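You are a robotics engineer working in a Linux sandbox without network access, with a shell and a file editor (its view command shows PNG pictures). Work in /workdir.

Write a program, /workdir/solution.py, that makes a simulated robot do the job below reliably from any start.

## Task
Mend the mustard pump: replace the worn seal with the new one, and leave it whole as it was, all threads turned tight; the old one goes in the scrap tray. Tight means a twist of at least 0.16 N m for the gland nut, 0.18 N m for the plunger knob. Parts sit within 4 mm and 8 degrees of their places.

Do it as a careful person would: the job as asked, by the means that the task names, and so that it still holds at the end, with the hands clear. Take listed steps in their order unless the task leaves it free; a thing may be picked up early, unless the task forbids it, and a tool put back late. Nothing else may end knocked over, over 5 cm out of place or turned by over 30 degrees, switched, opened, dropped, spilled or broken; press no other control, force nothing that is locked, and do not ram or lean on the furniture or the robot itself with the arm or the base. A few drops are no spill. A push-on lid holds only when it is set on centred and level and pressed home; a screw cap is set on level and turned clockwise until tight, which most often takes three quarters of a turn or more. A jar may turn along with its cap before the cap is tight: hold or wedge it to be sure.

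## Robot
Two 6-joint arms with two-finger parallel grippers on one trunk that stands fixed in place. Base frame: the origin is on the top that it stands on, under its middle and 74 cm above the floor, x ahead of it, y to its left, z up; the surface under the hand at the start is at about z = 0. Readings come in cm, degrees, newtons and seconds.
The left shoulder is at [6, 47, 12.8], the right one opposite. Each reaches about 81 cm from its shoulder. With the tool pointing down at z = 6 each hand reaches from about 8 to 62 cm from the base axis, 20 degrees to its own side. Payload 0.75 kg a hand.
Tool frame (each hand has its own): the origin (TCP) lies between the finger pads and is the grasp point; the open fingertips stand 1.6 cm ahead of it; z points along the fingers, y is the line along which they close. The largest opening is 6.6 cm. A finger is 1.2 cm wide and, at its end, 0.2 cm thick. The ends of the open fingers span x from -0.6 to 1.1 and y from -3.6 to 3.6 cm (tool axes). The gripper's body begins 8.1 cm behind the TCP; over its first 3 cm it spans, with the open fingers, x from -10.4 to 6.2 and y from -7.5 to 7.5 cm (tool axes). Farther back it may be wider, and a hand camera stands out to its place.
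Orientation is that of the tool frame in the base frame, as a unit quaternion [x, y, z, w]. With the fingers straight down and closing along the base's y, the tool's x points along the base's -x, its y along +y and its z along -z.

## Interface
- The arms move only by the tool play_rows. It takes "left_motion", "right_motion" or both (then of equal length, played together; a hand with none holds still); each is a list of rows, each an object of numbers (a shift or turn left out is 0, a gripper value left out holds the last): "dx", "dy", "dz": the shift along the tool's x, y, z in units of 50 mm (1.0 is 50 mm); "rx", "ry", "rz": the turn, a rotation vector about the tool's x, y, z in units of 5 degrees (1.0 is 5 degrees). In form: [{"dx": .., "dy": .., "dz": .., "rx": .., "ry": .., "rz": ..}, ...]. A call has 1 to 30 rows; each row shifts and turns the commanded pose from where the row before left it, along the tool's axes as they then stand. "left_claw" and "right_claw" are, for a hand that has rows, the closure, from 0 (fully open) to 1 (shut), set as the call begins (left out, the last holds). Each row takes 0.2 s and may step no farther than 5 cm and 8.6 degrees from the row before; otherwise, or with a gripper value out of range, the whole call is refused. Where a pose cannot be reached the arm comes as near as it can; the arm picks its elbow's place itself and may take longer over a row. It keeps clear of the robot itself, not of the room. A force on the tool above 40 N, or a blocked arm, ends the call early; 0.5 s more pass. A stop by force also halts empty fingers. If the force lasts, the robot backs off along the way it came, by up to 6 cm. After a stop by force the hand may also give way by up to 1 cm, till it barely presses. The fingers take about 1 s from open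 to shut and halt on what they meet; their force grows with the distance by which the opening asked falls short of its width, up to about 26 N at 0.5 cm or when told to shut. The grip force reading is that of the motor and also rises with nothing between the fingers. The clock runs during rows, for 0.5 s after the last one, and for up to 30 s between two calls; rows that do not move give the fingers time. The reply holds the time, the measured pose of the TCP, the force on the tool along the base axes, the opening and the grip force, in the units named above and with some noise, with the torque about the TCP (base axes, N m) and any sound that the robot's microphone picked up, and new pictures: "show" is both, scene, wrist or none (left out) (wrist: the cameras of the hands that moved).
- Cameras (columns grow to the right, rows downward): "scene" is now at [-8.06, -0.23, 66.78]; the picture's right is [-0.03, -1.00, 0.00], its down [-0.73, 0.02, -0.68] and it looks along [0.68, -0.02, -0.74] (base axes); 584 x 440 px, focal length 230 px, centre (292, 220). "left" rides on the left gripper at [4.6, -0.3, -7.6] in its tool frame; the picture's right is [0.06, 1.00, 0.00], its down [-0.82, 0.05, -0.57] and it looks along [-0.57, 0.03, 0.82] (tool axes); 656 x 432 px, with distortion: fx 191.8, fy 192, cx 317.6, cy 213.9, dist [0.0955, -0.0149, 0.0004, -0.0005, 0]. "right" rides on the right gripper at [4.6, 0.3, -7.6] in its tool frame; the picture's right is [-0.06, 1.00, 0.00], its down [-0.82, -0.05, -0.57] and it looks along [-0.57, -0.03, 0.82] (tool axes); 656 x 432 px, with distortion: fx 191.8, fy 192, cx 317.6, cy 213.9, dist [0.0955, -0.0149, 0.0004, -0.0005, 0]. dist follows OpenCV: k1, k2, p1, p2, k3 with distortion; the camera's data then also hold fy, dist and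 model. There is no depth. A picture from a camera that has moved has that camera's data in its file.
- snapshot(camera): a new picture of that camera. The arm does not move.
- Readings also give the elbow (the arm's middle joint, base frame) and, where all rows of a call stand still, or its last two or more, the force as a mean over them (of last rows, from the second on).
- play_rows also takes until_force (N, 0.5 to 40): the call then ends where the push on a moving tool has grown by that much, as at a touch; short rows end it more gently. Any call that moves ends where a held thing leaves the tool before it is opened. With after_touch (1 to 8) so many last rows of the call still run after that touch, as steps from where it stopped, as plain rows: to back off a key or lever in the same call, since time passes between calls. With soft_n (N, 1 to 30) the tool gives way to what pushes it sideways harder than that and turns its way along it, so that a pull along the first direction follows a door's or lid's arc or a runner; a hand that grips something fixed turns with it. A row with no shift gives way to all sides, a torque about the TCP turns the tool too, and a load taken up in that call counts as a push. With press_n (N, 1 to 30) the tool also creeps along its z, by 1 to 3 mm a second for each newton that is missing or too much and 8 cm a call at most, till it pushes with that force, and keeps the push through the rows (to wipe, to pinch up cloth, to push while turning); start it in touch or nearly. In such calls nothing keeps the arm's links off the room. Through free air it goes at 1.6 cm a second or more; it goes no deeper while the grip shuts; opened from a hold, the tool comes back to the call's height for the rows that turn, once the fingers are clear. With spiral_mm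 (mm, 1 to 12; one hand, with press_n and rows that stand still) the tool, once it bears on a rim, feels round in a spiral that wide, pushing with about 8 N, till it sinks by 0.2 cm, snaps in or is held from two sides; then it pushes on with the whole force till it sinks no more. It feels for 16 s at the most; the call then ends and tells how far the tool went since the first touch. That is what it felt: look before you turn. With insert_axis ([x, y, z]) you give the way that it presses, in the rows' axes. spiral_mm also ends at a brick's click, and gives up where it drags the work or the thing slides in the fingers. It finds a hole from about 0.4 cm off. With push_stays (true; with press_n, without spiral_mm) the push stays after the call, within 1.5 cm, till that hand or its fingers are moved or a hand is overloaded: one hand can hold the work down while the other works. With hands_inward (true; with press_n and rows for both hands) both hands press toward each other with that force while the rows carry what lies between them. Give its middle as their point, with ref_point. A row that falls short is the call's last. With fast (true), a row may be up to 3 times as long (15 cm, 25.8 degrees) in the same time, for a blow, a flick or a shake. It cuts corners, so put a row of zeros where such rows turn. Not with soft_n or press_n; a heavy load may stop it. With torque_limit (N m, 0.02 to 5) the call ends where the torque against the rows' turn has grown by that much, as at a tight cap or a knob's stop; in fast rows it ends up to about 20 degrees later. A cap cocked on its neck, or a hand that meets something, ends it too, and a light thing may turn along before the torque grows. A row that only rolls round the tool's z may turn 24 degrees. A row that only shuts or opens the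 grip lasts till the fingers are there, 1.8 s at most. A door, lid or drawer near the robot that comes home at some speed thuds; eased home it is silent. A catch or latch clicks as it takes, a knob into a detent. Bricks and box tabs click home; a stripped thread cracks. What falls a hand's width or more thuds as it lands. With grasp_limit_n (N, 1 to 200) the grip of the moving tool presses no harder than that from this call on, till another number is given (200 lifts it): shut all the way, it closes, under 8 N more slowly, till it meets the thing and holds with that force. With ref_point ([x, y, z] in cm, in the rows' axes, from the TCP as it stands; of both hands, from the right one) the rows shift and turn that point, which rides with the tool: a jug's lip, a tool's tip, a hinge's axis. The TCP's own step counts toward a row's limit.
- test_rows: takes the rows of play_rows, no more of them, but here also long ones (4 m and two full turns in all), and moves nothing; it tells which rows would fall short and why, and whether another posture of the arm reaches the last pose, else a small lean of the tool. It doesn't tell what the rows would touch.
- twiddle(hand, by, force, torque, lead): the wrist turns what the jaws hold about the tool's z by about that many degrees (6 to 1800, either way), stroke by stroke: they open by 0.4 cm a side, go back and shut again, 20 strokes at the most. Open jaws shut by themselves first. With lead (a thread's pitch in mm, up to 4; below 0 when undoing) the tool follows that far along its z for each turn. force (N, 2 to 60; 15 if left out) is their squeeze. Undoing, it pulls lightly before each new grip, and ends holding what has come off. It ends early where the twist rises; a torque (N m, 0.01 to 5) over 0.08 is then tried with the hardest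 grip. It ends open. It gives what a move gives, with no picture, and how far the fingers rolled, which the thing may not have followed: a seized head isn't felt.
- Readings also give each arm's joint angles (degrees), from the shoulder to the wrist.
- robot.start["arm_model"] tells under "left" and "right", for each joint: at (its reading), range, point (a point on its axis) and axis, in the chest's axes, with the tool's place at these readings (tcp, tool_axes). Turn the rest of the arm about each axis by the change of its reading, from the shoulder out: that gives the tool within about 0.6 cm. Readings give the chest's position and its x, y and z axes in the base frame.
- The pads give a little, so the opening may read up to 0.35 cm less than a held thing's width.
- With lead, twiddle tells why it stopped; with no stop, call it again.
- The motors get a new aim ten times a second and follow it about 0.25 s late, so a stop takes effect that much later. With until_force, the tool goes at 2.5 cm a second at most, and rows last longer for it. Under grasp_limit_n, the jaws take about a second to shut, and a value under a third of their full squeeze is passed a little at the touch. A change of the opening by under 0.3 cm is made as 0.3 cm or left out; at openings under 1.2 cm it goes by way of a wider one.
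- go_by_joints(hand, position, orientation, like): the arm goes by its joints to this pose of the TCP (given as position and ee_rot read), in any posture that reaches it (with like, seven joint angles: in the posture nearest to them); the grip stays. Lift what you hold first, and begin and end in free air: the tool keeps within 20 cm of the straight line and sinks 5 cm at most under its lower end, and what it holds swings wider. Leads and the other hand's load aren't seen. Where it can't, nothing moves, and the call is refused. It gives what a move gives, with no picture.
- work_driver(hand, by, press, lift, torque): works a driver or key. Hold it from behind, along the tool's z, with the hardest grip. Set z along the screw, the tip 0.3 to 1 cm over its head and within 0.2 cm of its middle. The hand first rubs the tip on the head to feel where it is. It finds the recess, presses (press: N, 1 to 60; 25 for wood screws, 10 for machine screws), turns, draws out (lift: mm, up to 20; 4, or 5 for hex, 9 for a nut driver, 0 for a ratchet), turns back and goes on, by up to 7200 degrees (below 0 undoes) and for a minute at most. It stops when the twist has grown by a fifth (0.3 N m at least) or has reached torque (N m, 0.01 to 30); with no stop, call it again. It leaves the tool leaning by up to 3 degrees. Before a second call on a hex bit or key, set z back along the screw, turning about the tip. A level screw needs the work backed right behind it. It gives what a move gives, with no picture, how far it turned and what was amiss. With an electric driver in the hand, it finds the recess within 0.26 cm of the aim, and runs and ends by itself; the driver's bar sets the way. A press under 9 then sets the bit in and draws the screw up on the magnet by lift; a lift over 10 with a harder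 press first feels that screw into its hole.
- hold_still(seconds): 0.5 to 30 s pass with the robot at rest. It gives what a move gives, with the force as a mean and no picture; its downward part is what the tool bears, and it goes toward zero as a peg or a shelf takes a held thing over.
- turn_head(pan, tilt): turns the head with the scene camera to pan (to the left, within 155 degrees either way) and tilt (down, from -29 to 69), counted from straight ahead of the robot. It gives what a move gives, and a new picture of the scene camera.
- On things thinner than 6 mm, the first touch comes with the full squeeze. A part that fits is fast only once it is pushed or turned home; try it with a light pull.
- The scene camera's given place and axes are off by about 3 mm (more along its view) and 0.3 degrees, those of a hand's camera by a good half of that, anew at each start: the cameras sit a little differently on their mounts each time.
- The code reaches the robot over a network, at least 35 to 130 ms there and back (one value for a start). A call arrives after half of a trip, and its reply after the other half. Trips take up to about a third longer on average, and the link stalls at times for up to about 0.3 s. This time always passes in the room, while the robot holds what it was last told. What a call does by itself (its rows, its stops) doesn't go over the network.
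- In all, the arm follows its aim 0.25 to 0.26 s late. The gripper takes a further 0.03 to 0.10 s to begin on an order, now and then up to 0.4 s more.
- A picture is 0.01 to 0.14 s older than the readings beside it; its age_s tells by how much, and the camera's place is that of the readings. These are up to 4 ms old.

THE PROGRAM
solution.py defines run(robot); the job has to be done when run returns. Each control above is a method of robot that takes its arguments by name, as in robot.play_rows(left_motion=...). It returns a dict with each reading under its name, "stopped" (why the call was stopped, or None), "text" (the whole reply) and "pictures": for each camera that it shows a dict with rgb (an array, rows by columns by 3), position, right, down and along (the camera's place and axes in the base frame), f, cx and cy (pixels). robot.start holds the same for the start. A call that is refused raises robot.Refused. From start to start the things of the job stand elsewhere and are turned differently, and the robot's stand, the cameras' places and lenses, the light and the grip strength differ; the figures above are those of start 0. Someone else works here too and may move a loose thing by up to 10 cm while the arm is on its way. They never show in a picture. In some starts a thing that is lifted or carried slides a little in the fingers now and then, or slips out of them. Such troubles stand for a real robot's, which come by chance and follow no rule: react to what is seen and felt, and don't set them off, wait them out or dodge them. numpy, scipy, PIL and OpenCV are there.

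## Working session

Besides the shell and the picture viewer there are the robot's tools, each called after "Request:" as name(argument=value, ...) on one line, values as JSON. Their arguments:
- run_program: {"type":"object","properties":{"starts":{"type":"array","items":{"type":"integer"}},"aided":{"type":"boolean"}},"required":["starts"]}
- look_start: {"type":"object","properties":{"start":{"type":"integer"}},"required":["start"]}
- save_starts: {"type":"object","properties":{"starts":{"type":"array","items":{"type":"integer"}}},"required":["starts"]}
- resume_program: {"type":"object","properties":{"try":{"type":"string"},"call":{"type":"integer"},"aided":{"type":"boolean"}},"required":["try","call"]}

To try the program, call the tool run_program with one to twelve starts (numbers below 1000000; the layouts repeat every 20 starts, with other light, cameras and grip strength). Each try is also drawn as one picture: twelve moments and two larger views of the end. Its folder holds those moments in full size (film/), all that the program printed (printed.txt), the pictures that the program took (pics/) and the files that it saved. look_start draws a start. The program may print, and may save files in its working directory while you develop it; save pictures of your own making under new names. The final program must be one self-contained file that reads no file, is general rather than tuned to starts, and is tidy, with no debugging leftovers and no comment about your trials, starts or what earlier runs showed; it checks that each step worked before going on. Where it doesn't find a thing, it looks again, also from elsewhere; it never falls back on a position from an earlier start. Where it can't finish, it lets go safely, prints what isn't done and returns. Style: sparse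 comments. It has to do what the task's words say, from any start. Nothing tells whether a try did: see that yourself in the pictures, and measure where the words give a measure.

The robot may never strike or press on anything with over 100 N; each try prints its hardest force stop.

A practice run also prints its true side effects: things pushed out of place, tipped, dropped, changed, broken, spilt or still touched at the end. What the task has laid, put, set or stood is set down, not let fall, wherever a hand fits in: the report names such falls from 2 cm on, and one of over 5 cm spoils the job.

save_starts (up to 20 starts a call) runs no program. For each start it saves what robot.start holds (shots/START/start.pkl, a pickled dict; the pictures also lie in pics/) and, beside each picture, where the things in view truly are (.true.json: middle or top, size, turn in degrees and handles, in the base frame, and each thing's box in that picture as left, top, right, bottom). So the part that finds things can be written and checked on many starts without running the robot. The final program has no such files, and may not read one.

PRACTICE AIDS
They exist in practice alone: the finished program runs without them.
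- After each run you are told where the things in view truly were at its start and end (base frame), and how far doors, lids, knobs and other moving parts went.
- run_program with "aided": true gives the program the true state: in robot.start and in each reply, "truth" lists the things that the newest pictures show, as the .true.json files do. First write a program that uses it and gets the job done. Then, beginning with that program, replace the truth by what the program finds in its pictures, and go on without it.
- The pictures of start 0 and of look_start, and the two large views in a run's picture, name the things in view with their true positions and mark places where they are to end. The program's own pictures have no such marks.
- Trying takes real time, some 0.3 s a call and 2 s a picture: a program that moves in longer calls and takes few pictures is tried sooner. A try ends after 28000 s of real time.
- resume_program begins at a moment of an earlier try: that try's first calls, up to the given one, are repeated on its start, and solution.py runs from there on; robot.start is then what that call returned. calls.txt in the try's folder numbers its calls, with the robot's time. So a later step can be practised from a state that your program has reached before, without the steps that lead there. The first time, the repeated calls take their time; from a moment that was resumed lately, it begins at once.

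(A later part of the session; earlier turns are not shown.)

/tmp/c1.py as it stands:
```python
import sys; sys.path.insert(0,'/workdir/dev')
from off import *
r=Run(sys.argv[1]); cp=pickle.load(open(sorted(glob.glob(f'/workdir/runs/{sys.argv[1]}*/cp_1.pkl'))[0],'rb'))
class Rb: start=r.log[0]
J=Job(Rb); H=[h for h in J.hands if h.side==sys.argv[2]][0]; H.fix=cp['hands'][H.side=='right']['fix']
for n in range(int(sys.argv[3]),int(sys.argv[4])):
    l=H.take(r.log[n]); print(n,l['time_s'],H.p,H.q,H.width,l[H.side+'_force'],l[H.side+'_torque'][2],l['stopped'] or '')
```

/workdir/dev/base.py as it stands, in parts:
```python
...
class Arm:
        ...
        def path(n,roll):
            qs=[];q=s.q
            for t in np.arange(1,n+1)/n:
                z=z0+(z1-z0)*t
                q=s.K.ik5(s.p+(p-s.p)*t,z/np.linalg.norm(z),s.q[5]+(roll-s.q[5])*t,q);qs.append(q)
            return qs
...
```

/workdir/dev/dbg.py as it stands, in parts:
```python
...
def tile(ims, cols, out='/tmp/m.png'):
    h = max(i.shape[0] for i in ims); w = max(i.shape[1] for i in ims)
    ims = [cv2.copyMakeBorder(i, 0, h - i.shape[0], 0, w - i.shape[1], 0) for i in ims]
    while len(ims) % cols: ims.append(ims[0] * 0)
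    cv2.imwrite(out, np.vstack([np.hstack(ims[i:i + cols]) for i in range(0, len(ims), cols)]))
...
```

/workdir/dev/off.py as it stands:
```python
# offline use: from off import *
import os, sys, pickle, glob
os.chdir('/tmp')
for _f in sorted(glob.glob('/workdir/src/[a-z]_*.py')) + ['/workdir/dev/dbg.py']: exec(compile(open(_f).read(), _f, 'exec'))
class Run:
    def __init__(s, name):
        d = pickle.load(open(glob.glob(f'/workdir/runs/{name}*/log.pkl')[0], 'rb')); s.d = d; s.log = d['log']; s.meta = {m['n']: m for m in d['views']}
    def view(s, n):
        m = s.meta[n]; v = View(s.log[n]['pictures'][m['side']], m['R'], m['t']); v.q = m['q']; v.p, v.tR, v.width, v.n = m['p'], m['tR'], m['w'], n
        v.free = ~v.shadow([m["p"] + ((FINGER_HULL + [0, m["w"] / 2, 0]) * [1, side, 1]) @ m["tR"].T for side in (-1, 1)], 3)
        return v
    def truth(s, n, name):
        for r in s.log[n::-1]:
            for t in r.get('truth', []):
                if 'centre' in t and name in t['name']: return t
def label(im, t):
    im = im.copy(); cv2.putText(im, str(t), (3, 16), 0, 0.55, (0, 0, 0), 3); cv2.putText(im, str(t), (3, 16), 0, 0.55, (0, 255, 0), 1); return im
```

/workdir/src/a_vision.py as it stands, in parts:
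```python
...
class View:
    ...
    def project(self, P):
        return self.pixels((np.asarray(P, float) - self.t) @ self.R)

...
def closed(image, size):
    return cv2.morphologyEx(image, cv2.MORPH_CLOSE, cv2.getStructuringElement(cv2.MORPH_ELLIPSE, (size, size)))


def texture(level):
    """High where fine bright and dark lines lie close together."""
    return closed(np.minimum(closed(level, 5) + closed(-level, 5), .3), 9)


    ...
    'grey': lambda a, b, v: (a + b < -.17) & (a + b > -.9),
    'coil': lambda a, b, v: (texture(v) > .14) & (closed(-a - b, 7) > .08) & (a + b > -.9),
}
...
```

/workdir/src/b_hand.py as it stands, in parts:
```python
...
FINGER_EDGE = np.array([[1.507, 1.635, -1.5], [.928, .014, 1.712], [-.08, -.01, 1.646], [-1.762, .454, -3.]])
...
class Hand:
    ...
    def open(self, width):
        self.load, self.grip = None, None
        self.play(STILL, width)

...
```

View /tmp/m.png

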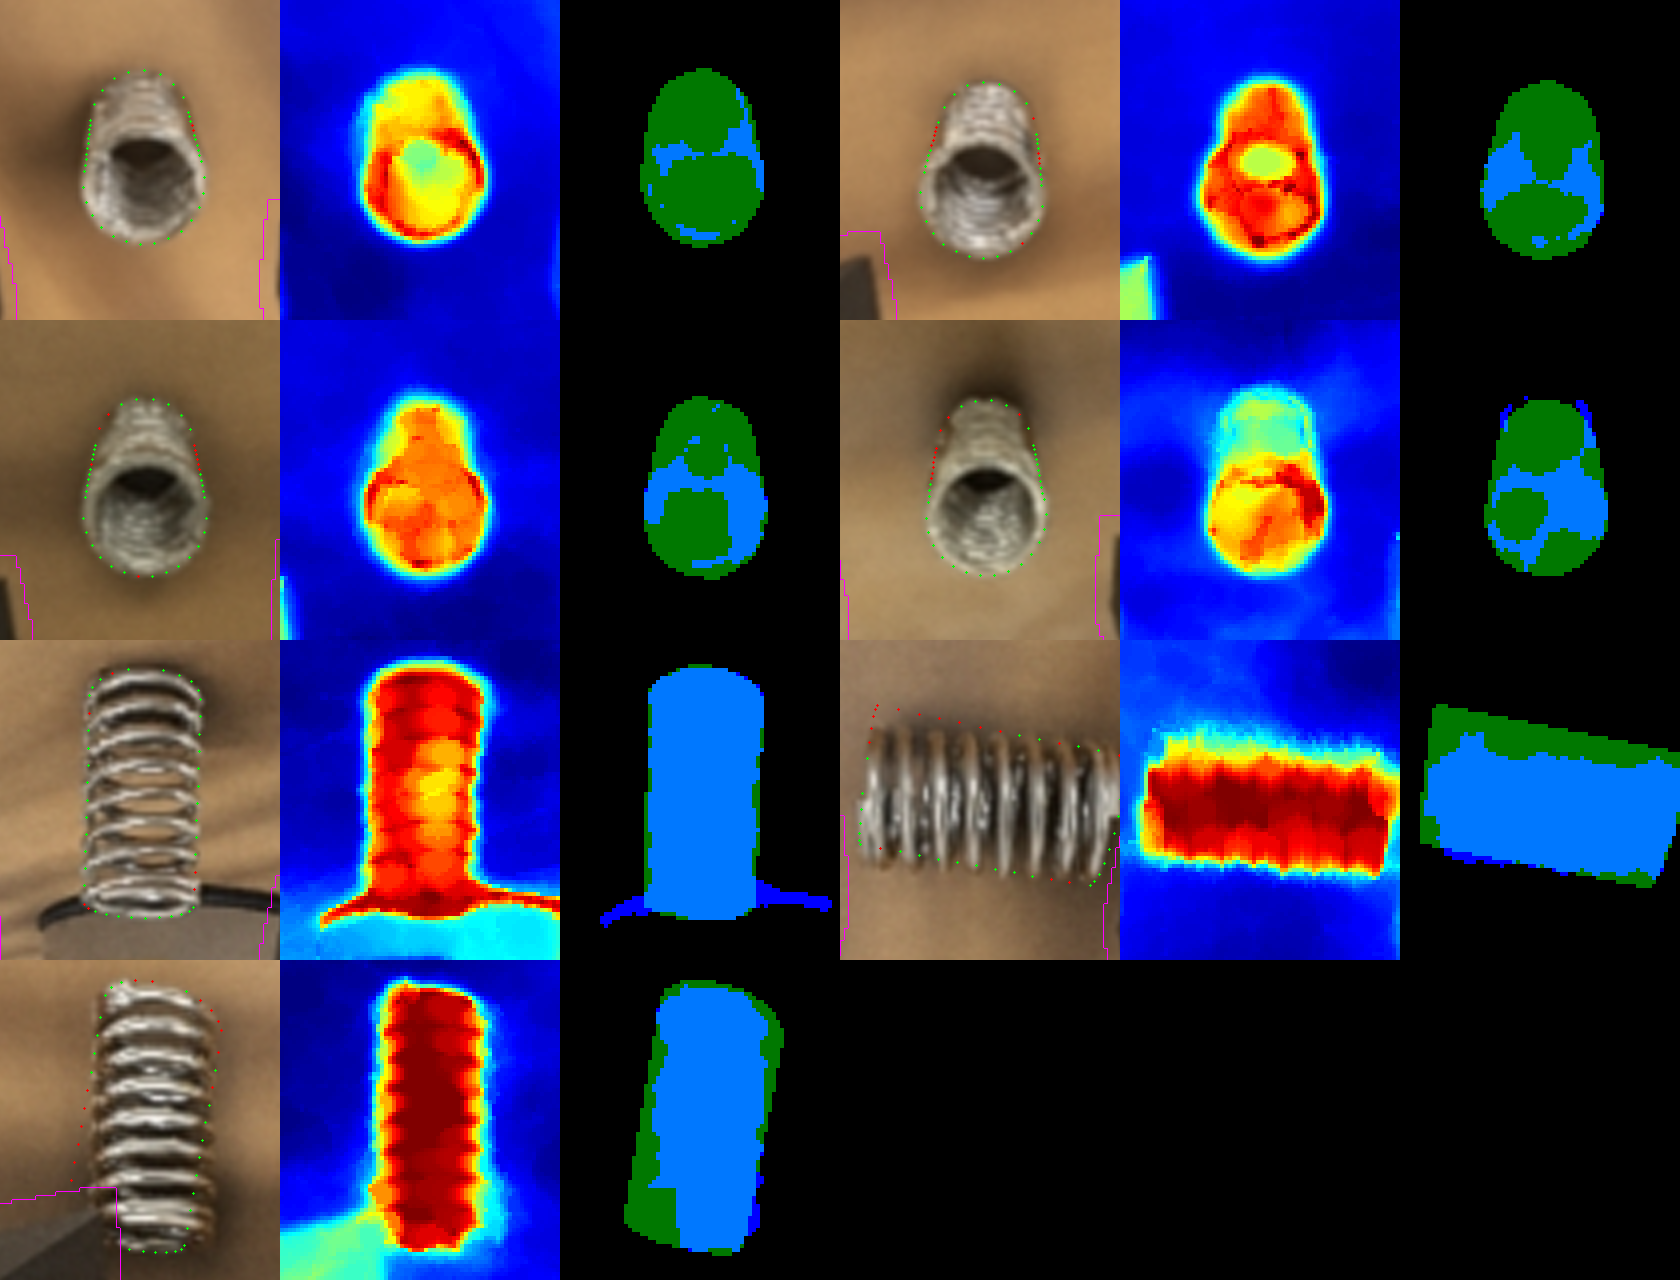

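```bash
cd /workdir && python3 - <<'E'
import re
p='src/a_vision.py'; s=open(p).read()
s=s.replace("""    'coil': lambda a, b, v: (texture(v) > .14) & (closed(-a - b, 7) > .08) & (a + b > -.9),""",
"""    'coil': lambda a, b, v: (closed(-a - b, 7) > .15 - .07 * (texture(v) > .14)) & (a + b > -.9) & (v > -1.2),""")
open(p,'w').write(s)
E
python3 /tmp/s1.py; cp /tmp/m.png /tmp/m3.png; python3 /tmp/l1.py | grep spring; grep -h "touch to" runs/028_start3/dbg.txt | tail -22 | cut -c1-120
```

```text
028_start0 101 True 1.8495632481397606 [ 37.6  -22.     1.91] [ 37.7 -21.8   2. ] [0. 0. 1.]
   share [0.95] [42] overlap 0.8910714285714286
028_start0 107 True 1.6944140197152247 [ 37.63 -22.08   1.9 ] [ 37.7 -21.8   2. ] [0. 0. 1.]
   share [0.77] [34] overlap 0.924006908462867
028_start3 106 True 1.682355651105651 [ 28.45 -24.95   1.9 ] [ 28.5 -25.4   2. ] [0. 0. 1.]
   share [0.77] [34] overlap 0.9060118543607113
028_start3 408 True 1.5613204286208089 [ 28.23 -24.9    1.93] [ 28.5 -25.4   2. ] [0. 0. 1.]
   share [0.77] [34] overlap 0.8243243243243243
027 3 True 1.684699259784584 [15.9  13.02  2.06] [15.8 13.9  2. ] [0. 0. 1.]
   share [0.86] [38] overlap 0.7357830271216098
027 19 True 1.3608725661145016 [19.49 13.92  0.98] [19.9 14.1  1.1] [ 0.99 -0.14 -0.  ]
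   share [0.65] [30] overlap 0.7388840453356582
027 132 True 1.4344677137870854 [19.79 14.01  0.99] [19.9 14.1  1.1] [-0.99  0.16  0.  ]
   share [0.63] [24] overlap 0.7583373610439826
023 105 spring True 1.43 err [ 0.01  0.19 -0.07] [0. 0. 1.] true tilt 0 ratio None 1.4s
023 365 spring True 1.29 err [ 0.02  0.16 -0.14] [0. 0. 1.] true tilt 0 ratio None 1.4s
026 118 spring True 1.71 err [ 0.65 -0.48  0.03] [0. 0. 1.] true tilt 0 ratio None 0.1s
026 143 spring True 1.54 err [ 0.05  0.18 -0.06] [0. 0. 1.] true tilt 0 ratio None 0.1s
026 186 spring True 1.63 err [ 0.11  0.31 -0.04] [0. 0. 1.] true tilt 0 ratio None 0.1s
027 3 spring True 1.74 err [ 0.6  -0.54  0.06] [0. 0. 1.] true tilt 0 ratio None 0.1s
027 17 spring True 1.37 err [ 0.39  0.01 -0.1 ] [ 1.   -0.02 -0.  ] true tilt 90 ratio None 1.4s
027 19 spring True 1.36 err [ 0.08  0.16 -0.12] [ 0.99 -0.14 -0.  ] true tilt 90 ratio None 1.4s
027 21 spring True 1.46 err [ 0.3   0.26 -0.19] [ 0.99 -0.12 -0.  ] true tilt 90 ratio None 1.4s
027 23 spring True 1.37 err [ 0.08  0.09 -0.06] [-1.    0.08 -0.  ] true tilt 90 ratio None 1.4s
027 25 spring True 0.98 err [ 0.04 -0.03 -0.08] [-1.   -0.03  0.  ] true tilt 90 ratio None 2.8s
027 70 spring True 1.40 err [ 0.23  0.41 -0.06] [-0.99  0.11  0.  ] true tilt 90 ratio None 1.5s
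027 132 spring True 1.45 err [ 0.38  0.29 -0.11] [ 1.   -0.04 -0.  ] true tilt 90 ratio None 1.5s
027 150 spring False 0.00 err None [0. 0. 1.] true tilt 90 ratio None 2.6s
  292 touch to [23.81 -8.03 20.32] err [-0.02 -0.03  0.86] Fz 9.2
  294 touch to [23.83 -8.03 20.32] err [-0.1   0.03  0.1 ] Fz 4.5
  295 touch to [23.81 -8.04 18.83] err [-0.09 -0.01  0.12] Fz 4.9
  296 touch to [23.8  -8.05 17.35] err [-0.1   0.02 -0.2 ] Fz 4.5
  297 touch to [23.82 -8.03 15.87] err [-0.1   0.01 -0.14] Fz 3.9
  298 touch to [23.82 -8.03 14.38] err [-0.08  0.07  0.21] Fz 14.8
  318 touch to [23.65 -8.17 21.46] err [-0.09  0.04  0.09] Fz 3.7
  319 touch to [23.65 -8.18 19.88] err [-0.02  0.01  0.08] Fz 3.8
  320 touch to [23.64 -8.18 18.3 ] err [ 0.05  0.16 -0.2 ] Fz 4.7
  321 touch to [23.65 -8.16 16.72] err [-0.04  0.02 -0.26] Fz 4.6
  322 touch to [23.65 -8.17 15.14] err [0.03 0.02 0.44] Fz 18.7
  338 touch to [23.66 -8.12 22.14] err [-0.02  0.03 -0.  ] Fz 3.8
  339 touch to [23.67 -8.13 20.66] err [0.01 0.02 0.21] Fz 3.5
  340 touch to [23.67 -8.12 19.18] err [0.01 0.15 0.3 ] Fz 2.8
  341 touch to [23.67 -8.14 17.69] err [ 0.1   0.13 -0.25] Fz 4.3
  342 touch to [23.67 -8.12 16.21] err [-0.    0.07 -0.05] Fz 3.5
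  343 touch to [23.68 -8.12 14.73] err [0.02 0.08 0.5 ] Fz 11.5
  422 touch to [23.78 -8.48 22.19] err [-0.16  0.03  0.07] Fz 4.3
  423 touch to [23.77 -8.48 20.62] err [ 0.13 -0.02  0.06] Fz 4.2
  424 touch to [23.75 -8.48 19.04] err [-0.02 -0.02  0.1 ] Fz 2.8
  425 touch to [23.76 -8.49 17.46] err [-0.03  0.02  0.31] Fz 12.2
  442 touch to [23.83 -8.42 21.37] err [-0.04  0.05  0.56] Fz 6.8
```

View /tmp/m3.png

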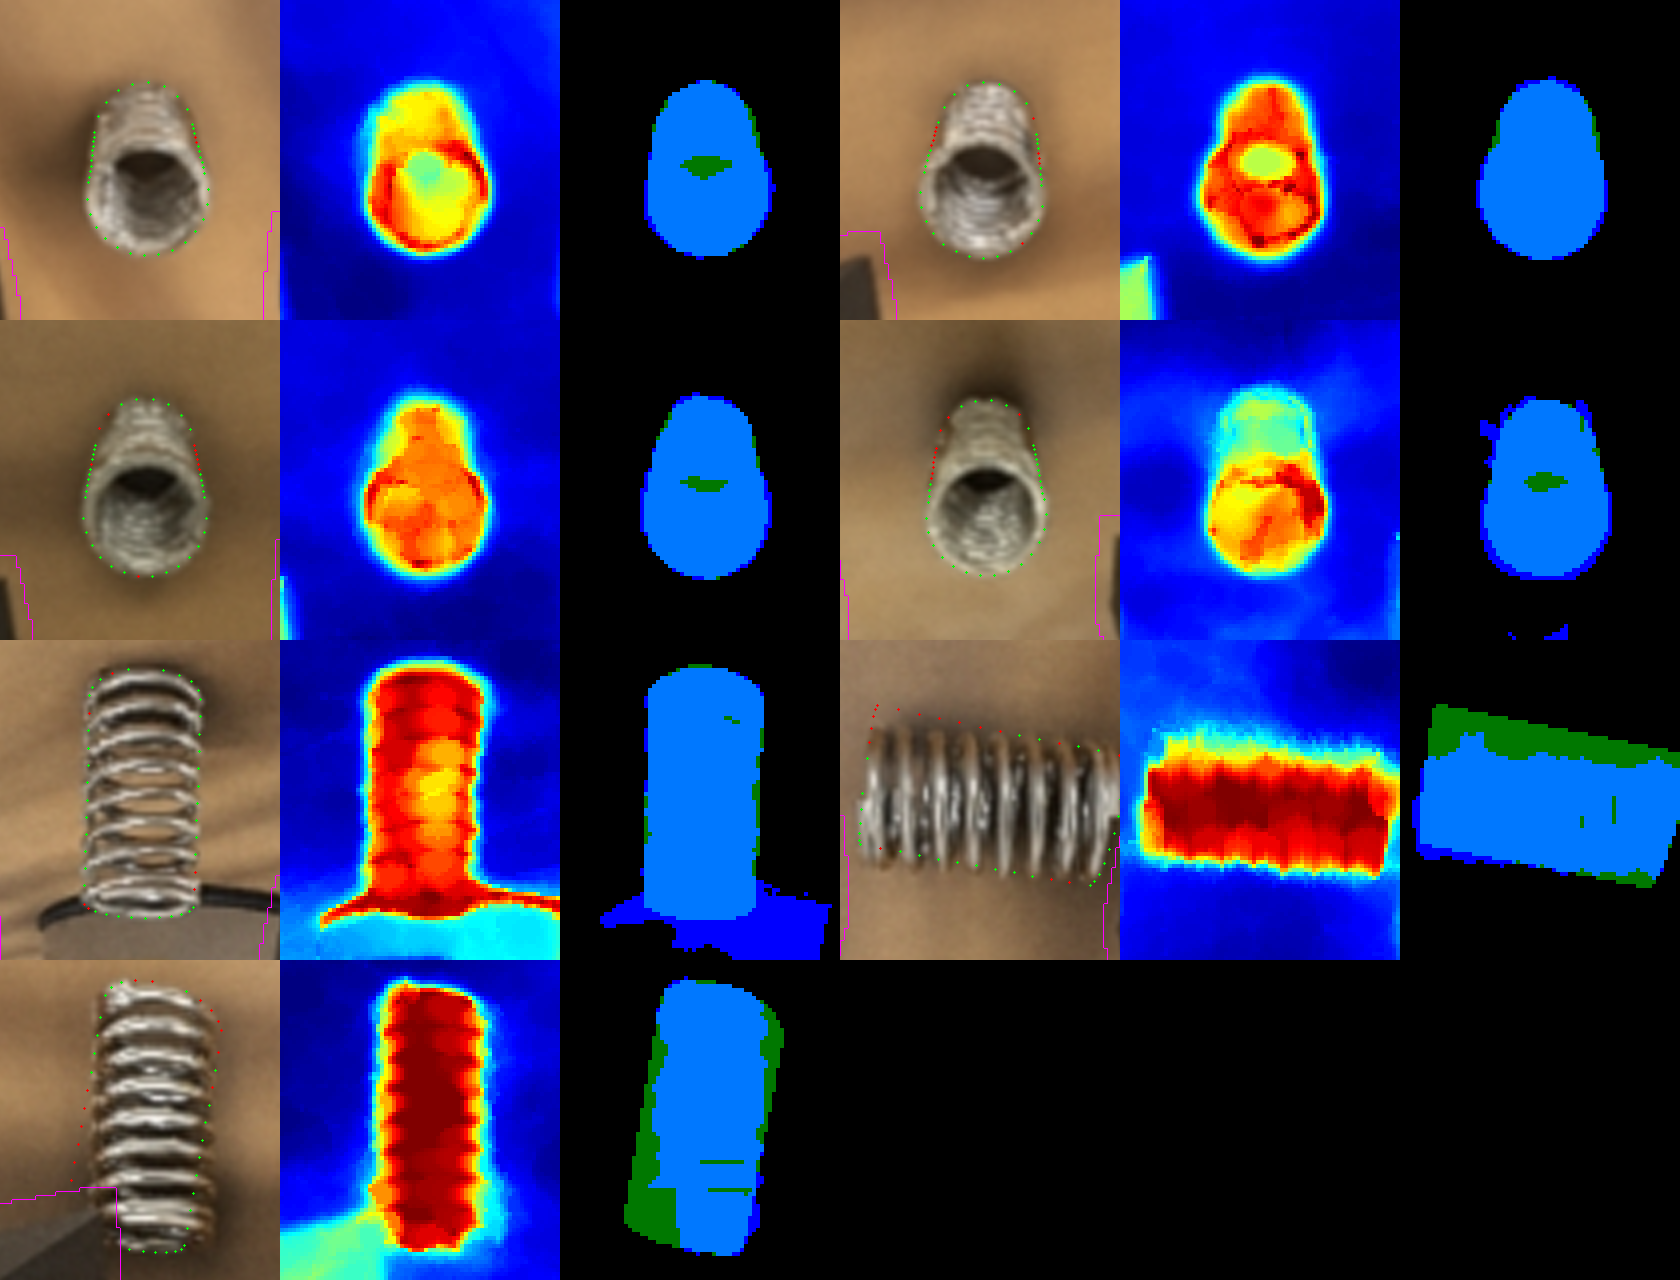

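```bash
cd /workdir && cat > /tmp/f1.py <<'E'
import sys; sys.path.insert(0,'/workdir/dev')
from off import *
ims=[]
for run,ns in (('028_start3',(12,84,106,194,221,249,257,311)),('028_start0',(12,101,188,194))):
    r=Run(run)
    for n in ns:
        if n not in r.meta: n=min(r.meta,key=lambda m:abs(m-n))
        v=r.view(n); S=5
        im=cv2.resize(v.rgb.astype(np.uint8)[...,::-1],None,fx=S,fy=S,interpolation=cv2.INTER_CUBIC)
        for side in (-1,1):
            P=v.p+((FINGER_EDGE+[0,v.width/2,0])*[1,side,1])@v.tR.T
            Q=np.concatenate([np.linspace(a,b,8) for a,b in zip(P,P[1:])])
            cv2.polylines(im,[((v.project(Q)+.5)*S).round().astype(np.int32)],False,(0,255,0))
        P=v.p+((FINGER_EDGE[1]+[0,v.width/2,0])*[1,-1,1])@v.tR.T; u,w=(v.project(P)*S).astype(int)
        P=v.p+((FINGER_EDGE[1]+[0,v.width/2,0])*[1,1,1])@v.tR.T; u2,w2=(v.project(P)*S).astype(int)
        ims.append(label(np.hstack([im[w-60:w+220,u-110:u+50],im[w2-60:w2+220,u2-50:u2+110]]),'%d w%.2f'%(n,v.width)))
    del r
tile(ims,4)
E
python3 /tmp/f1.py
```

```text
(no output)
```

View /tmp/m.png

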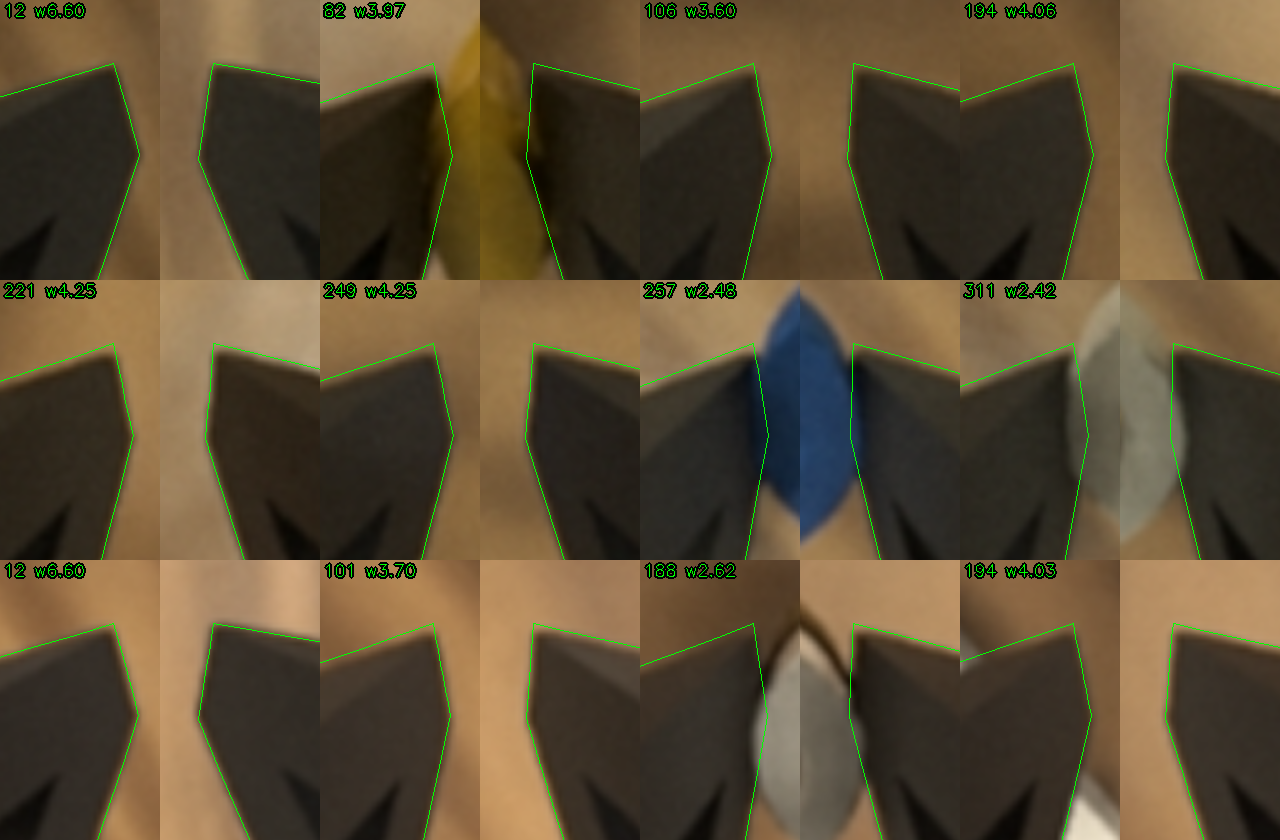

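```bash
cd /workdir && cut -c1-230 runs/028_start3/dbg.txt | sed -n '/fitting the gland/,$p' | grep -v "open(" | grep -v "touch to"; python3 /tmp/c1.py 028_start3 right 390 407;  python3 /tmp/c1.py 028_start3 right 488 505
```

```text
====  fitting the gland nut
> install (gland nut)
 > fetch (right, gland nut)
  > pick (right, gland nut)
   > find (right, gland nut)
     328 t632 examine(view328) -> True s1.55 [at [  4.36 -17.03   1.9 ] [0. 0. 1.]] T[4.4, -16.7, 1.9]/0/-42.0
    328 t632 hover() -> [  92.76    3.94  127.99   -2.4    50.52 -136.47] [at [  4.36 -17.03   1.9 ] [0. 0. 1.]] T[4.4, -16.7, 1.9]/0/-42.0
   331 t638 close_on([  4.36 -17.03   1.9 ], [0. 0. 1.], 20) ->  [held [0.34 0.   0.48] -0] T[4.4, -16.7, 1.9]/0/-42.0 p [  4.14 -17.29   2.38] r -137 w 4.31 Fz 8.4 Tz -0.07
 > put_on (gland nut)
  334 t643 see_load(view334) -> 1.00 [held [0.39 0.   0.43] 0] T[21.3, -10.8, 24.4]/0/-45.0
  334 t643 see_pump(view334) -> Fit([23.93 -7.84 -0.03] tilt [ 0. -0.] lv [10.4] share [0.9]) [held [0.39 0.   0.43] 0] T[21.3, -10.8, 24.4]/0/-45.0
 > screw_on (gland nut)
   346 t657 see_pump(view346) -> Fit([24.02 -7.8   0.06] tilt [-0.33  0.09] lv [10.4  12.63] share [0.85 0.78]) [lv 12.69] T[24.5, -8.0, 14.6]/0/-45.0
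   348 t661 close_on([23.94 -7.77 14.59], [0. 0. 1.], 12) ->  [held [0.   0.   0.36] -0] T[24.5, -8.0, 14.6]/0/-45.0 p [23.93 -7.77 14.95] r -162 w 4.34 Fz 4.4 Tz -0.01
  350 t665 stroke(1, 12) -> reply [held [0.   0.   0.36] -0] T[24.5, -8.0, 14.5]/0/-4.0 p [23.98 -7.77 14.79] r 157 w 4.34 Fz 1.2 Tz 0.04
   353 t670 see_pump(view353) -> Fit([24.05 -7.78  0.1 ] tilt [-0.32  0.11] lv [10.4  12.47] share [0.84 0.65]) [lv 12.57] T[24.5, -8.0, 14.5]/0/-4.0
   355 t674 close_on([23.97 -7.75 14.47], [0. 0. 1.], 12) ->  [held [ 0.05 -0.    0.41] -0] T[24.5, -8.0, 14.5]/0/-4.0 p [23.94 -7.79 14.89] r -159 w 4.22 Fz 5.3 Tz 0.02
  357 t680 stroke(1, 12) -> reply [held [ 0.05 -0.    0.41] -0] T[24.5, -8.0, 14.3]/0/37.0 p [23.98 -7.79 14.75] r 160 w 4.22 Fz -4.8 Tz 0.05
   360 t686 see_pump(view360) -> Fit([24.04 -7.83  0.05] tilt [-0.27  0.25] lv [10.4  12.31] share [0.83 0.73]) [lv 12.36] T[24.5, -8.0, 14.3]/0/37.0
   361 t688 close_on([23.97 -7.77 14.26], [0. 0. 1.], 12) ->  [held [-0.04  0.    0.51] -0] T[24.5, -8.0, 14.3]/0/37.0 p [24.   -7.73 14.76] r -159 w 4.31 Fz 1.0 Tz -0.03
  363 t695 stroke(1, 12) -> reply [held [-0.04  0.    0.51] -0] T[24.5, -8.0, 14.1]/0/78.0 p [23.96 -7.7  14.63] r 160 w 4.28 Fz -0.7 Tz 0.02
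   366 t700 see_pump(view366) -> Fit([24.07 -7.79  0.07] tilt [-0.36  0.19] lv [10.4  12.13] share [0.86 0.65]) [lv 12.19] T[24.5, -8.0, 14.1]/0/78.0
   372 t709 close_on([23.98 -7.74 14.09], [0. 0. 1.], 12) ->  [held [ 0.04 -0.    0.53] -0] T[24.5, -8.0, 14.1]/0/78.0 p [23.96 -7.78 14.62] r -160 w 4.34 Fz 4.0 Tz 0.05
  374 t713 stroke(1, 12) -> reply [held [ 0.04 -0.    0.53] -0] T[24.5, -8.0, 13.9]/0/119.0 p [23.98 -7.8  14.43] r 159 w 4.31 Fz -0.1 Tz 0.05
   377 t718 see_pump(view377) -> Fit([24.03 -7.82  0.09] tilt [-0.28  0.19] lv [10.4  11.92] share [0.81 0.73]) [lv 12.01] T[24.5, -8.0, 13.9]/0/119.0
   378 t721 close_on([23.96 -7.77 13.91], [0. 0. 1.], 12) ->  [held [0.1  0.   0.52] -0] T[24.5, -8.0, 13.9]/0/119.0 p [23.89 -7.84 14.43] r -160 w 4.19 Fz 0.3 Tz 0.03
  380 t726 stroke(1, 12) -> reply [held [0.1  0.   0.52] -0] T[24.5, -8.0, 13.8]/0/159.0 p [23.97 -7.87 14.3 ] r 159 w 4.22 Fz -0.6 Tz 0.06
   383 t732 see_pump(view383) -> Fit([24.03 -7.84  0.08] tilt [-0.3   0.21] lv [10.4  11.73] share [0.83 0.74]) [lv 11.81] T[24.5, -8.0, 13.8]/0/159.0
   384 t733 close_on([23.95 -7.79 13.71], [0. 0. 1.], 12) ->  [held [0.1  0.   0.53] 0] T[24.5, -8.0, 13.8]/0/159.0 p [23.88 -7.85 14.23] r -160 w 4.34 Fz 0.4 Tz -0.02
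  386 t738 stroke(1, 12) -> reply [held [0.1  0.   0.53] 0] T[24.5, -8.0, 13.6]/0/-162.0 p [23.97 -7.84 14.12] r 160 w 4.31 Fz 1.7 Tz 0.04
   389 t744 see_pump(view389) -> Fit([24.04 -7.82  0.09] tilt [-0.24  0.15] lv [10.4  11.56] share [0.81 0.67]) [lv 11.65] T[24.5, -8.0, 13.6]/0/-162.0
   391 t747 close_on([23.98 -7.78 13.55], [0. 0. 1.], 12) ->  [held [0.09 0.   0.47] -0] T[24.5, -8.0, 13.6]/0/-162.0 p [23.9  -7.83 14.01] r -159 w 4.31 Fz -0.4 Tz 0.0
   ! 393 play_rows stopped in row 14 (right hand): the torque grew by the amount asked; the commanded pose is now the measured one stopped in row 14 (right hand): the torque grew by the amount asked; the commanded pose is now the 
  393 t752 stroke(1, 12) -> reply [held [0.09 0.   0.47] -0] T[24.7, -8.3, 13.4]/0/-78.0 p [24.02 -7.75 13.92] r 125 w 4.22 Fz 1.5 Tz -0.27
   396 t757 see_pump(view396) -> Fit([24.21 -8.07  0.01] tilt [-0.26  0.27] lv [10.4  11.52] share [0.82 0.64]) [lv 11.53] T[24.7, -8.3, 13.4]/0/-78.0
   399 t761 close_on([24.15 -8.   13.43], [0. 0. 1.], 200) ->  [held [ 0.02 -0.    0.8 ] -0] T[24.7, -8.3, 13.4]/0/-78.0 p [24.12 -8.01 14.23] r -100 w 4.28 Fz 6.2 Tz 0.01
  403 t766 tighten() -> True [lv 11.53] T[24.7, -8.3, 13.4]/0/-80.0
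  404 t766 see_pump(view404) -> Fit([24.17 -8.03 -0.01] tilt [0.04 0.06] lv [10.4  11.54] share [0.86 0.62]) [lv 11.53] T[24.7, -8.3, 13.4]/0/-80.0
== checkpoint 9 call 405
====  fitting the spring
> install (spring)
 > fetch (right, spring)
  > pick (right, spring)
   > find (right, spring)
     408 t776 examine(view408) -> True s1.17 [at [ 28.23 -24.9    1.93] [0. 0. 1.]] T[28.5, -25.4, 2.0]/0/-154.0
    408 t776 hover() -> [  44.52    6.13  125.06   -2.4    51.26 -124.71] [at [ 28.23 -24.9    1.93] [0. 0. 1.]] T[28.5, -25.4, 2.0]/0/-154.0
   412 t787 close_on([ 28.23 -24.9    1.93], [0. 0. 1.], 10) ->  [held [0.37 0.   0.64] -0] T[28.6, -25.2, 2.0]/0/-154.0 p [ 27.89 -24.72   2.58] r -126 w 2.05 Fz 4.9 Tz -0.1
 > put_on (spring)
  415 t792 see_load(view415) -> 0.96 [held [ 0.48 -0.01  0.52] -1] T[21.4, -11.3, 24.2]/0/-98.0
  415 t792 see_pump(view415) -> Fit([24.14 -8.15 -0.07] tilt [-0.19  0.2 ] lv [10.4  11.53] share [0.94 1.  ]) [held [ 0.48 -0.01  0.52] -1] T[21.4, -11.3, 24.2]/0/-98.0
== checkpoint 10 call 428
====  fitting the plunger knob
> install (plunger knob)
 > fetch (right, plunger knob)
  > pick (right, plunger knob)
   > find (right, plunger knob)
     431 t817 examine(view431) -> True s1.73 [at [ 13.48 -20.65   0.87] [0. 0. 1.]] T[13.6, -20.6, 1.1]/0/-46.0
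    431 t817 hover() -> [  73.64    0.81  134.04   -2.4    47.6  -155.59] [at [ 13.48 -20.65   0.87] [0. 0. 1.]] T[13.6, -20.6, 1.1]/0/-46.0
   435 t824 close_on([ 13.48 -20.65   0.87], [0. 0. 1.], 20) ->  [held [0.39 0.   0.86] 0] T[13.5, -20.5, 1.1]/0/-46.0 p [ 13.19 -20.91   1.73] r -155 w 4.12 Fz 12.7 Tz -0.12
 > put_on (plunger knob)
  438 t828 see_load(view438) -> 1.00 [held [0.45 0.01 0.67] 1] T[21.2, -10.8, 23.0]/1/-48.0
  438 t828 see_pump(view438) -> Fit([24.18 -8.17 -0.09] tilt [-0.25  0.29] lv [10.4  11.53] share [0.92 1.  ]) [held [0.45 0.01 0.67] 1] T[21.2, -10.8, 23.0]/1/-48.0
 > screw_on (plunger knob)
   445 t836 see_pump(view445) -> Fit([24.17 -8.08  0.01] tilt [-0.25  0.04] lv [10.4  11.53 20.  ] share [0.94 0.64 0.8 ]) [lv 20.01] T[24.7, -8.3, 21.1]/0/-49.0
   447 t840 close_on([24.08 -8.06 20.96], [0. 0. 1.], 12) ->  [held [-0.01  0.    1.07] 0] T[24.7, -8.2, 21.1]/0/-49.0 p [24.05 -8.03 22.02] r -163 w 4.12 Fz 0.0 Tz 0.02
  449 t844 stroke(1, 12) -> reply [held [-0.01  0.    1.07] 0] T[24.7, -8.3, 21.0]/0/-10.0 p [24.1  -8.08 21.9 ] r 157 w 4.12 Fz 7.2 Tz 0.01
   452 t849 see_pump(view452) -> Fit([24.17 -8.1   0.04] tilt [-0.18  0.17] lv [10.4  11.53 19.9 ] share [0.95 0.68 0.85]) [lv 19.94] T[24.7, -8.3, 21.0]/0/-10.0
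   453 t851 close_on([24.1  -8.04 20.89], [0. 0. 1.], 12) ->  [held [0.07 0.   0.87] 1] T[24.7, -8.3, 21.0]/0/-10.0 p [24.04 -8.09 21.76] r -160 w 4.12 Fz -0.1 Tz 0.04
  455 t856 stroke(1, 12) -> reply [held [0.07 0.   0.87] 1] T[24.7, -8.3, 20.9]/0/32.0 p [24.1  -8.12 21.62] r 160 w 4.09 Fz 9.2 Tz 0.04
   458 t862 see_pump(view458) -> Fit([24.16 -8.1   0.05] tilt [-0.16  0.14] lv [10.4  11.53 19.78] share [0.96 0.68 0.8 ]) [lv 19.83] T[24.7, -8.3, 20.9]/0/32.0
   459 t864 close_on([24.1  -8.05 20.78], [0. 0. 1.], 12) ->  [held [0.04 0.   0.76] 1] T[24.7, -8.3, 20.9]/0/32.0 p [24.04 -8.07 21.54] r -160 w 4.03 Fz 0.1 Tz 0.0
  461 t869 stroke(1, 12) -> reply [held [0.04 0.   0.76] 1] T[24.7, -8.3, 20.8]/0/70.0 p [24.09 -8.08 21.28] r 160 w 4.03 Fz -0.2 Tz 0.05
   464 t874 see_pump(view464) -> Fit([24.17 -8.1   0.06] tilt [-0.21  0.14] lv [10.4  11.53 19.67] share [0.99 0.75 0.81]) [lv 19.72] T[24.7, -8.3, 20.8]/0/70.0
   468 t881 close_on([24.09 -8.05 20.67], [0. 0. 1.], 12) ->  [held [-0.05 -0.    1.  ] 0] T[24.7, -8.3, 20.8]/0/70.0 p [24.13 -8.01 21.67] r -160 w 4.12 Fz 0.7 Tz 0.03
  470 t886 stroke(1, 12) -> reply [held [-0.05 -0.    1.  ] 0] T[24.7, -8.3, 20.7]/0/111.0 p [24.11 -8.02 21.53] r 160 w 4.12 Fz 5.3 Tz 0.0
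   473 t891 see_pump(view473) -> Fit([24.15 -8.08  0.05] tilt [-0.16  0.16] lv [10.4  11.53 19.55] share [0.93 0.62 0.78]) [lv 19.60] T[24.7, -8.3, 20.7]/0/111.0
   474 t893 close_on([24.09 -8.02 20.55], [0. 0. 1.], 12) ->  [held [ 0.06 -0.    0.77] 0] T[24.7, -8.3, 20.7]/0/111.0 p [24.05 -8.07 21.32] r -160 w 4.09 Fz 1.1 Tz -0.03
  476 t898 stroke(1, 12) -> reply [held [ 0.06 -0.    0.77] 0] T[24.7, -8.3, 20.6]/0/155.0 p [24.12 -8.05 21.21] r 160 w 4.03 Fz 9.4 Tz 0.02
   479 t903 see_pump(view479) -> Fit([24.17 -8.1   0.05] tilt [-0.23  0.19] lv [10.4  11.53 19.45] share [0.92 0.64 0.85]) [lv 19.50] T[24.7, -8.3, 20.6]/0/155.0
   482 t908 close_on([24.09 -8.03 20.45], [0. 0. 1.], 12) ->  [held [ 0.05 -0.    0.81] -0] T[24.7, -8.3, 20.6]/0/155.0 p [24.07 -8.08 21.26] r -159 w 4.09 Fz 0.7 Tz 0.06
  484 t913 stroke(1, 12) -> reply [held [ 0.05 -0.    0.81] -0] T[24.7, -8.3, 20.5]/0/-165.0 p [24.1  -8.07 21.15] r 160 w 4.09 Fz 4.2 Tz 0.02
   487 t918 see_pump(view487) -> Fit([24.18 -8.09  0.04] tilt [-0.23  0.12] lv [10.4  11.53 19.34] share [0.92 0.67 0.78]) [lv 19.38] T[24.7, -8.3, 20.5]/0/-166.0
   489 t922 close_on([24.1  -8.05 20.33], [0. 0. 1.], 12) ->  [held [0.05 0.   1.14] 0] T[24.7, -8.3, 20.5]/0/-166.0 p [24.05 -8.08 21.48] r -160 w 4.15 Fz 0.1 Tz 0.02
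   ! 491 play_rows stopped in row 14 (right hand): the torque grew by the amount asked; the commanded pose is now the measured one stopped in row 14 (right hand): the torque grew by the amount asked; the commanded pose is now the 
  491 t927 stroke(1, 12) -> reply [held [0.05 0.   1.14] 0] T[24.7, -8.3, 20.4]/0/-100.0 p [24.1  -7.94 21.29] r 148 w 4.03 Fz 5.5 Tz -0.24
   494 t932 see_pump(view494) -> Fit([24.15 -8.08 -0.03] tilt [-0.11  0.15] lv [10.4  11.53 19.34] share [0.99 0.83 0.83]) [lv 19.30] T[24.7, -8.3, 20.4]/0/-100.0
   495 t933 close_on([24.11 -8.03 20.25], [0. 0. 1.], 200) ->  [held [-0.02  0.    1.03] 0] T[24.7, -8.3, 20.4]/0/-100.0 p [24.12 -8.04 21.28] r -100 w 4.03 Fz 0.4 Tz 0.01
  502 t941 tighten() -> True [lv 19.30] T[24.7, -8.3, 20.4]/0/-105.0
  503 t942 see_pump(view503) -> Fit([24.15 -8.09 -0.02] tilt [-0.09  0.2 ] lv [10.4  11.53 19.33] share [0.97 0.83 0.77]) [lv 19.31] T[24.7, -8.3, 20.4]/0/-105.0
== checkpoint 11 call 504
====  the final check
> inspect ()
 506 t948 see_whole_pump(shape, 0.50) -> Fit([24.02 -8.03 -0.14] tilt [0.42 1.93] lv [ 0.   10.4  11.3  18.97] share [0.95 0.88 0.95 1.  ])
 > scrap (worn seal)
  > find (left, worn seal)
    509 t958 examine(view509) -> True s1.47 [at [21.19 19.6   0.88] [0. 0. 1.]] T[21.6, 19.4, 0.9]/0/3.0
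   509 t958 hover() -> [ 59.28   5.9  125.19   2.84  48.56  51.21] [at [21.19 19.6   0.88] [0. 0. 1.]] T[21.6, 19.4, 0.9]/0/3.0
390 745.2 [23.94 -7.76 14.16] [  64.63   16.59   85.32   -2.38   80.32 -159.51] 5.61 [-0.2, -4.2, 0.7] -0.01 
391 747.0 [23.9  -7.83 14.01] [  64.6    16.77   85.34   -2.29   80.54 -159.5 ] 4.31 [-1.4, -4.6, -0.4] 0.0 
392 748.0 [23.9  -7.83 14.01] [  64.6    16.77   85.34   -2.29   80.54 -159.5 ] 4.31 [-2.1, -2.8, -1.8] 0.0 
393 752.2 [24.02 -7.75 13.92] [ 64.6   16.78  85.52  -2.49  79.93 124.81] 4.22 [1.5, 4.4, 1.5] -0.27 stopped in row 14 (right hand): the torque grew by the amount asked; the commanded pose is now the measured one
394 753.1 [24.01 -7.75 13.92] [ 64.58  16.78  85.52  -2.43  79.94 123.38] 5.61 [1.4, 3.2, 0.3] -0.02 
395 755.9 [23.99 -7.83 13.92] [ 64.62  16.77  85.52  -2.58  80.22 -99.79] 5.61 [-0.3, 1.5, 0.0] 0.01 
396 756.7 [23.99 -7.83 13.91] [ 64.62  16.78  85.53  -2.58  80.22 -99.89] 5.61 [2.6, 4.1, 2.6] -0.02 
397 758.2 [24.16 -8.06 13.81] [  64.27   16.87   85.6    -2.53   80.5  -102.12] 5.61 [0.7, 0.8, 4.3] 0.04 
398 759.6 [24.13 -8.03 14.25] [ 64.22  16.33  85.53  -2.3   80.51 -99.61] 5.61 [0.5, 1.2, 5.4] -0.01 
399 761.1 [24.12 -8.01 14.23] [ 64.23  16.32  85.6   -2.28  80.41 -99.59] 4.28 [1.1, -1.0, 6.2] 0.01 
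400 762.1 [24.12 -8.01 14.21] [ 64.23  16.13  85.9   -2.29  79.99 -99.6 ] 4.28 [4.2, 8.4, 9.5] -0.01 
401 763.3 [24.12 -8.01 14.21] [ 64.23  16.12  85.9   -2.28  79.98 -98.7 ] 4.28 [-1.1, -1.7, 1.5] 0.31 
402 764.5 [24.11 -8.01 14.21] [ 64.25  16.13  85.9   -2.3   79.99 -96.81] 4.28 [0.7, -1.3, 2.7] 0.49 
403 765.5 [24.16 -7.94 14.2 ] [ 64.23  16.11  85.94  -2.3   79.72 -93.52] 5.58 [1.4, 1.7, 1.8] -0.06 
404 766.5 [24.16 -7.94 14.2 ] [ 64.23  16.12  85.94  -2.3   79.72 -93.52] 5.58 [1.4, 1.8, 2.9] -0.03 
405 768.6 [24.23 -8.1  24.53] [ 64.2   15.48  67.02  -2.61  99.71 -93.6 ] 5.58 [-4.4, -12.0, -6.6] 0.07 
406 773.8 [ 28.66 -24.74   9.78] [  43.47   -0.89  117.42   -2.02   65.89 -125.91] 5.58 [0.3, 0.5, 5.1] 0.0 
488 919.7 [24.05 -8.07 21.45] [  64.32   14.67   74.09   -2.38   93.2  -159.79] 5.49 [7.4, 13.0, 4.2] -0.02 
489 921.5 [24.05 -8.08 21.48] [  64.32   14.62   74.12   -2.39   93.21 -159.71] 4.15 [3.0, 5.8, 0.1] 0.02 
490 922.5 [24.05 -8.09 21.49] [  64.32   14.61   74.11   -2.39   93.21 -159.71] 4.15 [3.0, 7.7, 9.6] -0.04 
491 927.1 [24.1  -7.94 21.29] [ 64.39  14.61  74.49  -2.48  92.39 148.31] 4.03 [3.6, 7.3, 5.5] -0.24 stopped in row 14 (right hand): the torque grew by the amount asked; the commanded pose is now the measured one
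492 928.1 [24.1  -7.94 21.3 ] [ 64.39  14.6   74.49  -2.48  92.37 147.01] 5.42 [1.4, 3.7, 2.2] -0.04 
493 930.9 [24.13 -8.02 21.29] [ 64.37  14.6   74.5   -2.61  92.6  -99.69] 5.42 [0.5, 1.9, 1.1] 0.01 
494 931.7 [24.13 -8.03 21.29] [  64.36   14.6    74.51   -2.6    92.61 -100.11] 5.42 [2.7, 5.2, 3.1] -0.02 
495 933.4 [24.12 -8.04 21.28] [  64.37   14.6    74.52   -2.6    92.63 -100.  ] 4.03 [-0.8, -4.1, 0.4] 0.01 
496 934.4 [24.12 -8.06 21.26] [  64.36   14.16   75.2    -2.61   91.83 -100.1 ] 4.03 [4.3, 9.7, 12.4] -0.23 
497 935.6 [24.12 -8.06 21.26] [  64.36   14.16   75.2    -2.61   91.83 -100.  ] 4.03 [-0.1, 0.2, 4.7] 0.2 
498 936.8 [24.16 -8.07 21.25] [ 64.43  14.16  75.2   -2.89  91.82 -96.62] 4.03 [-1.3, -3.8, 3.9] 0.19 
499 938.0 [24.21 -8.09 21.28] [ 64.35  14.19  75.11  -2.87  91.92 -94.28] 4.0 [-2.8, -8.4, 0.2] 0.28 
500 939.1 [24.15 -8.07 21.28] [ 64.4   14.19  75.12  -2.8   91.92 -91.7 ] 3.97 [-2.0, -8.0, -0.3] 0.34 
501 940.3 [24.15 -8.08 21.25] [ 64.41  14.28  75.04  -2.8   92.05 -88.89] 3.97 [-3.5, -7.7, -0.3] 0.38 
502 941.3 [24.13 -8.05 21.12] [ 64.4   14.48  75.01  -2.72  92.11 -86.6 ] 5.49 [-2.2, -5.8, -1.1] 0.03 
503 942.1 [24.13 -8.05 21.12] [ 64.4   14.48  75.01  -2.72  92.11 -86.6 ] 5.49 [-2.8, -4.8, -2.1] 0.05 
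504 943.6 [24.08 -7.99 24.26] [ 64.4   15.99  66.81  -2.5  100.09 -87.89] 5.49 [-5.9, -11.4, -6.0] -0.01 
```

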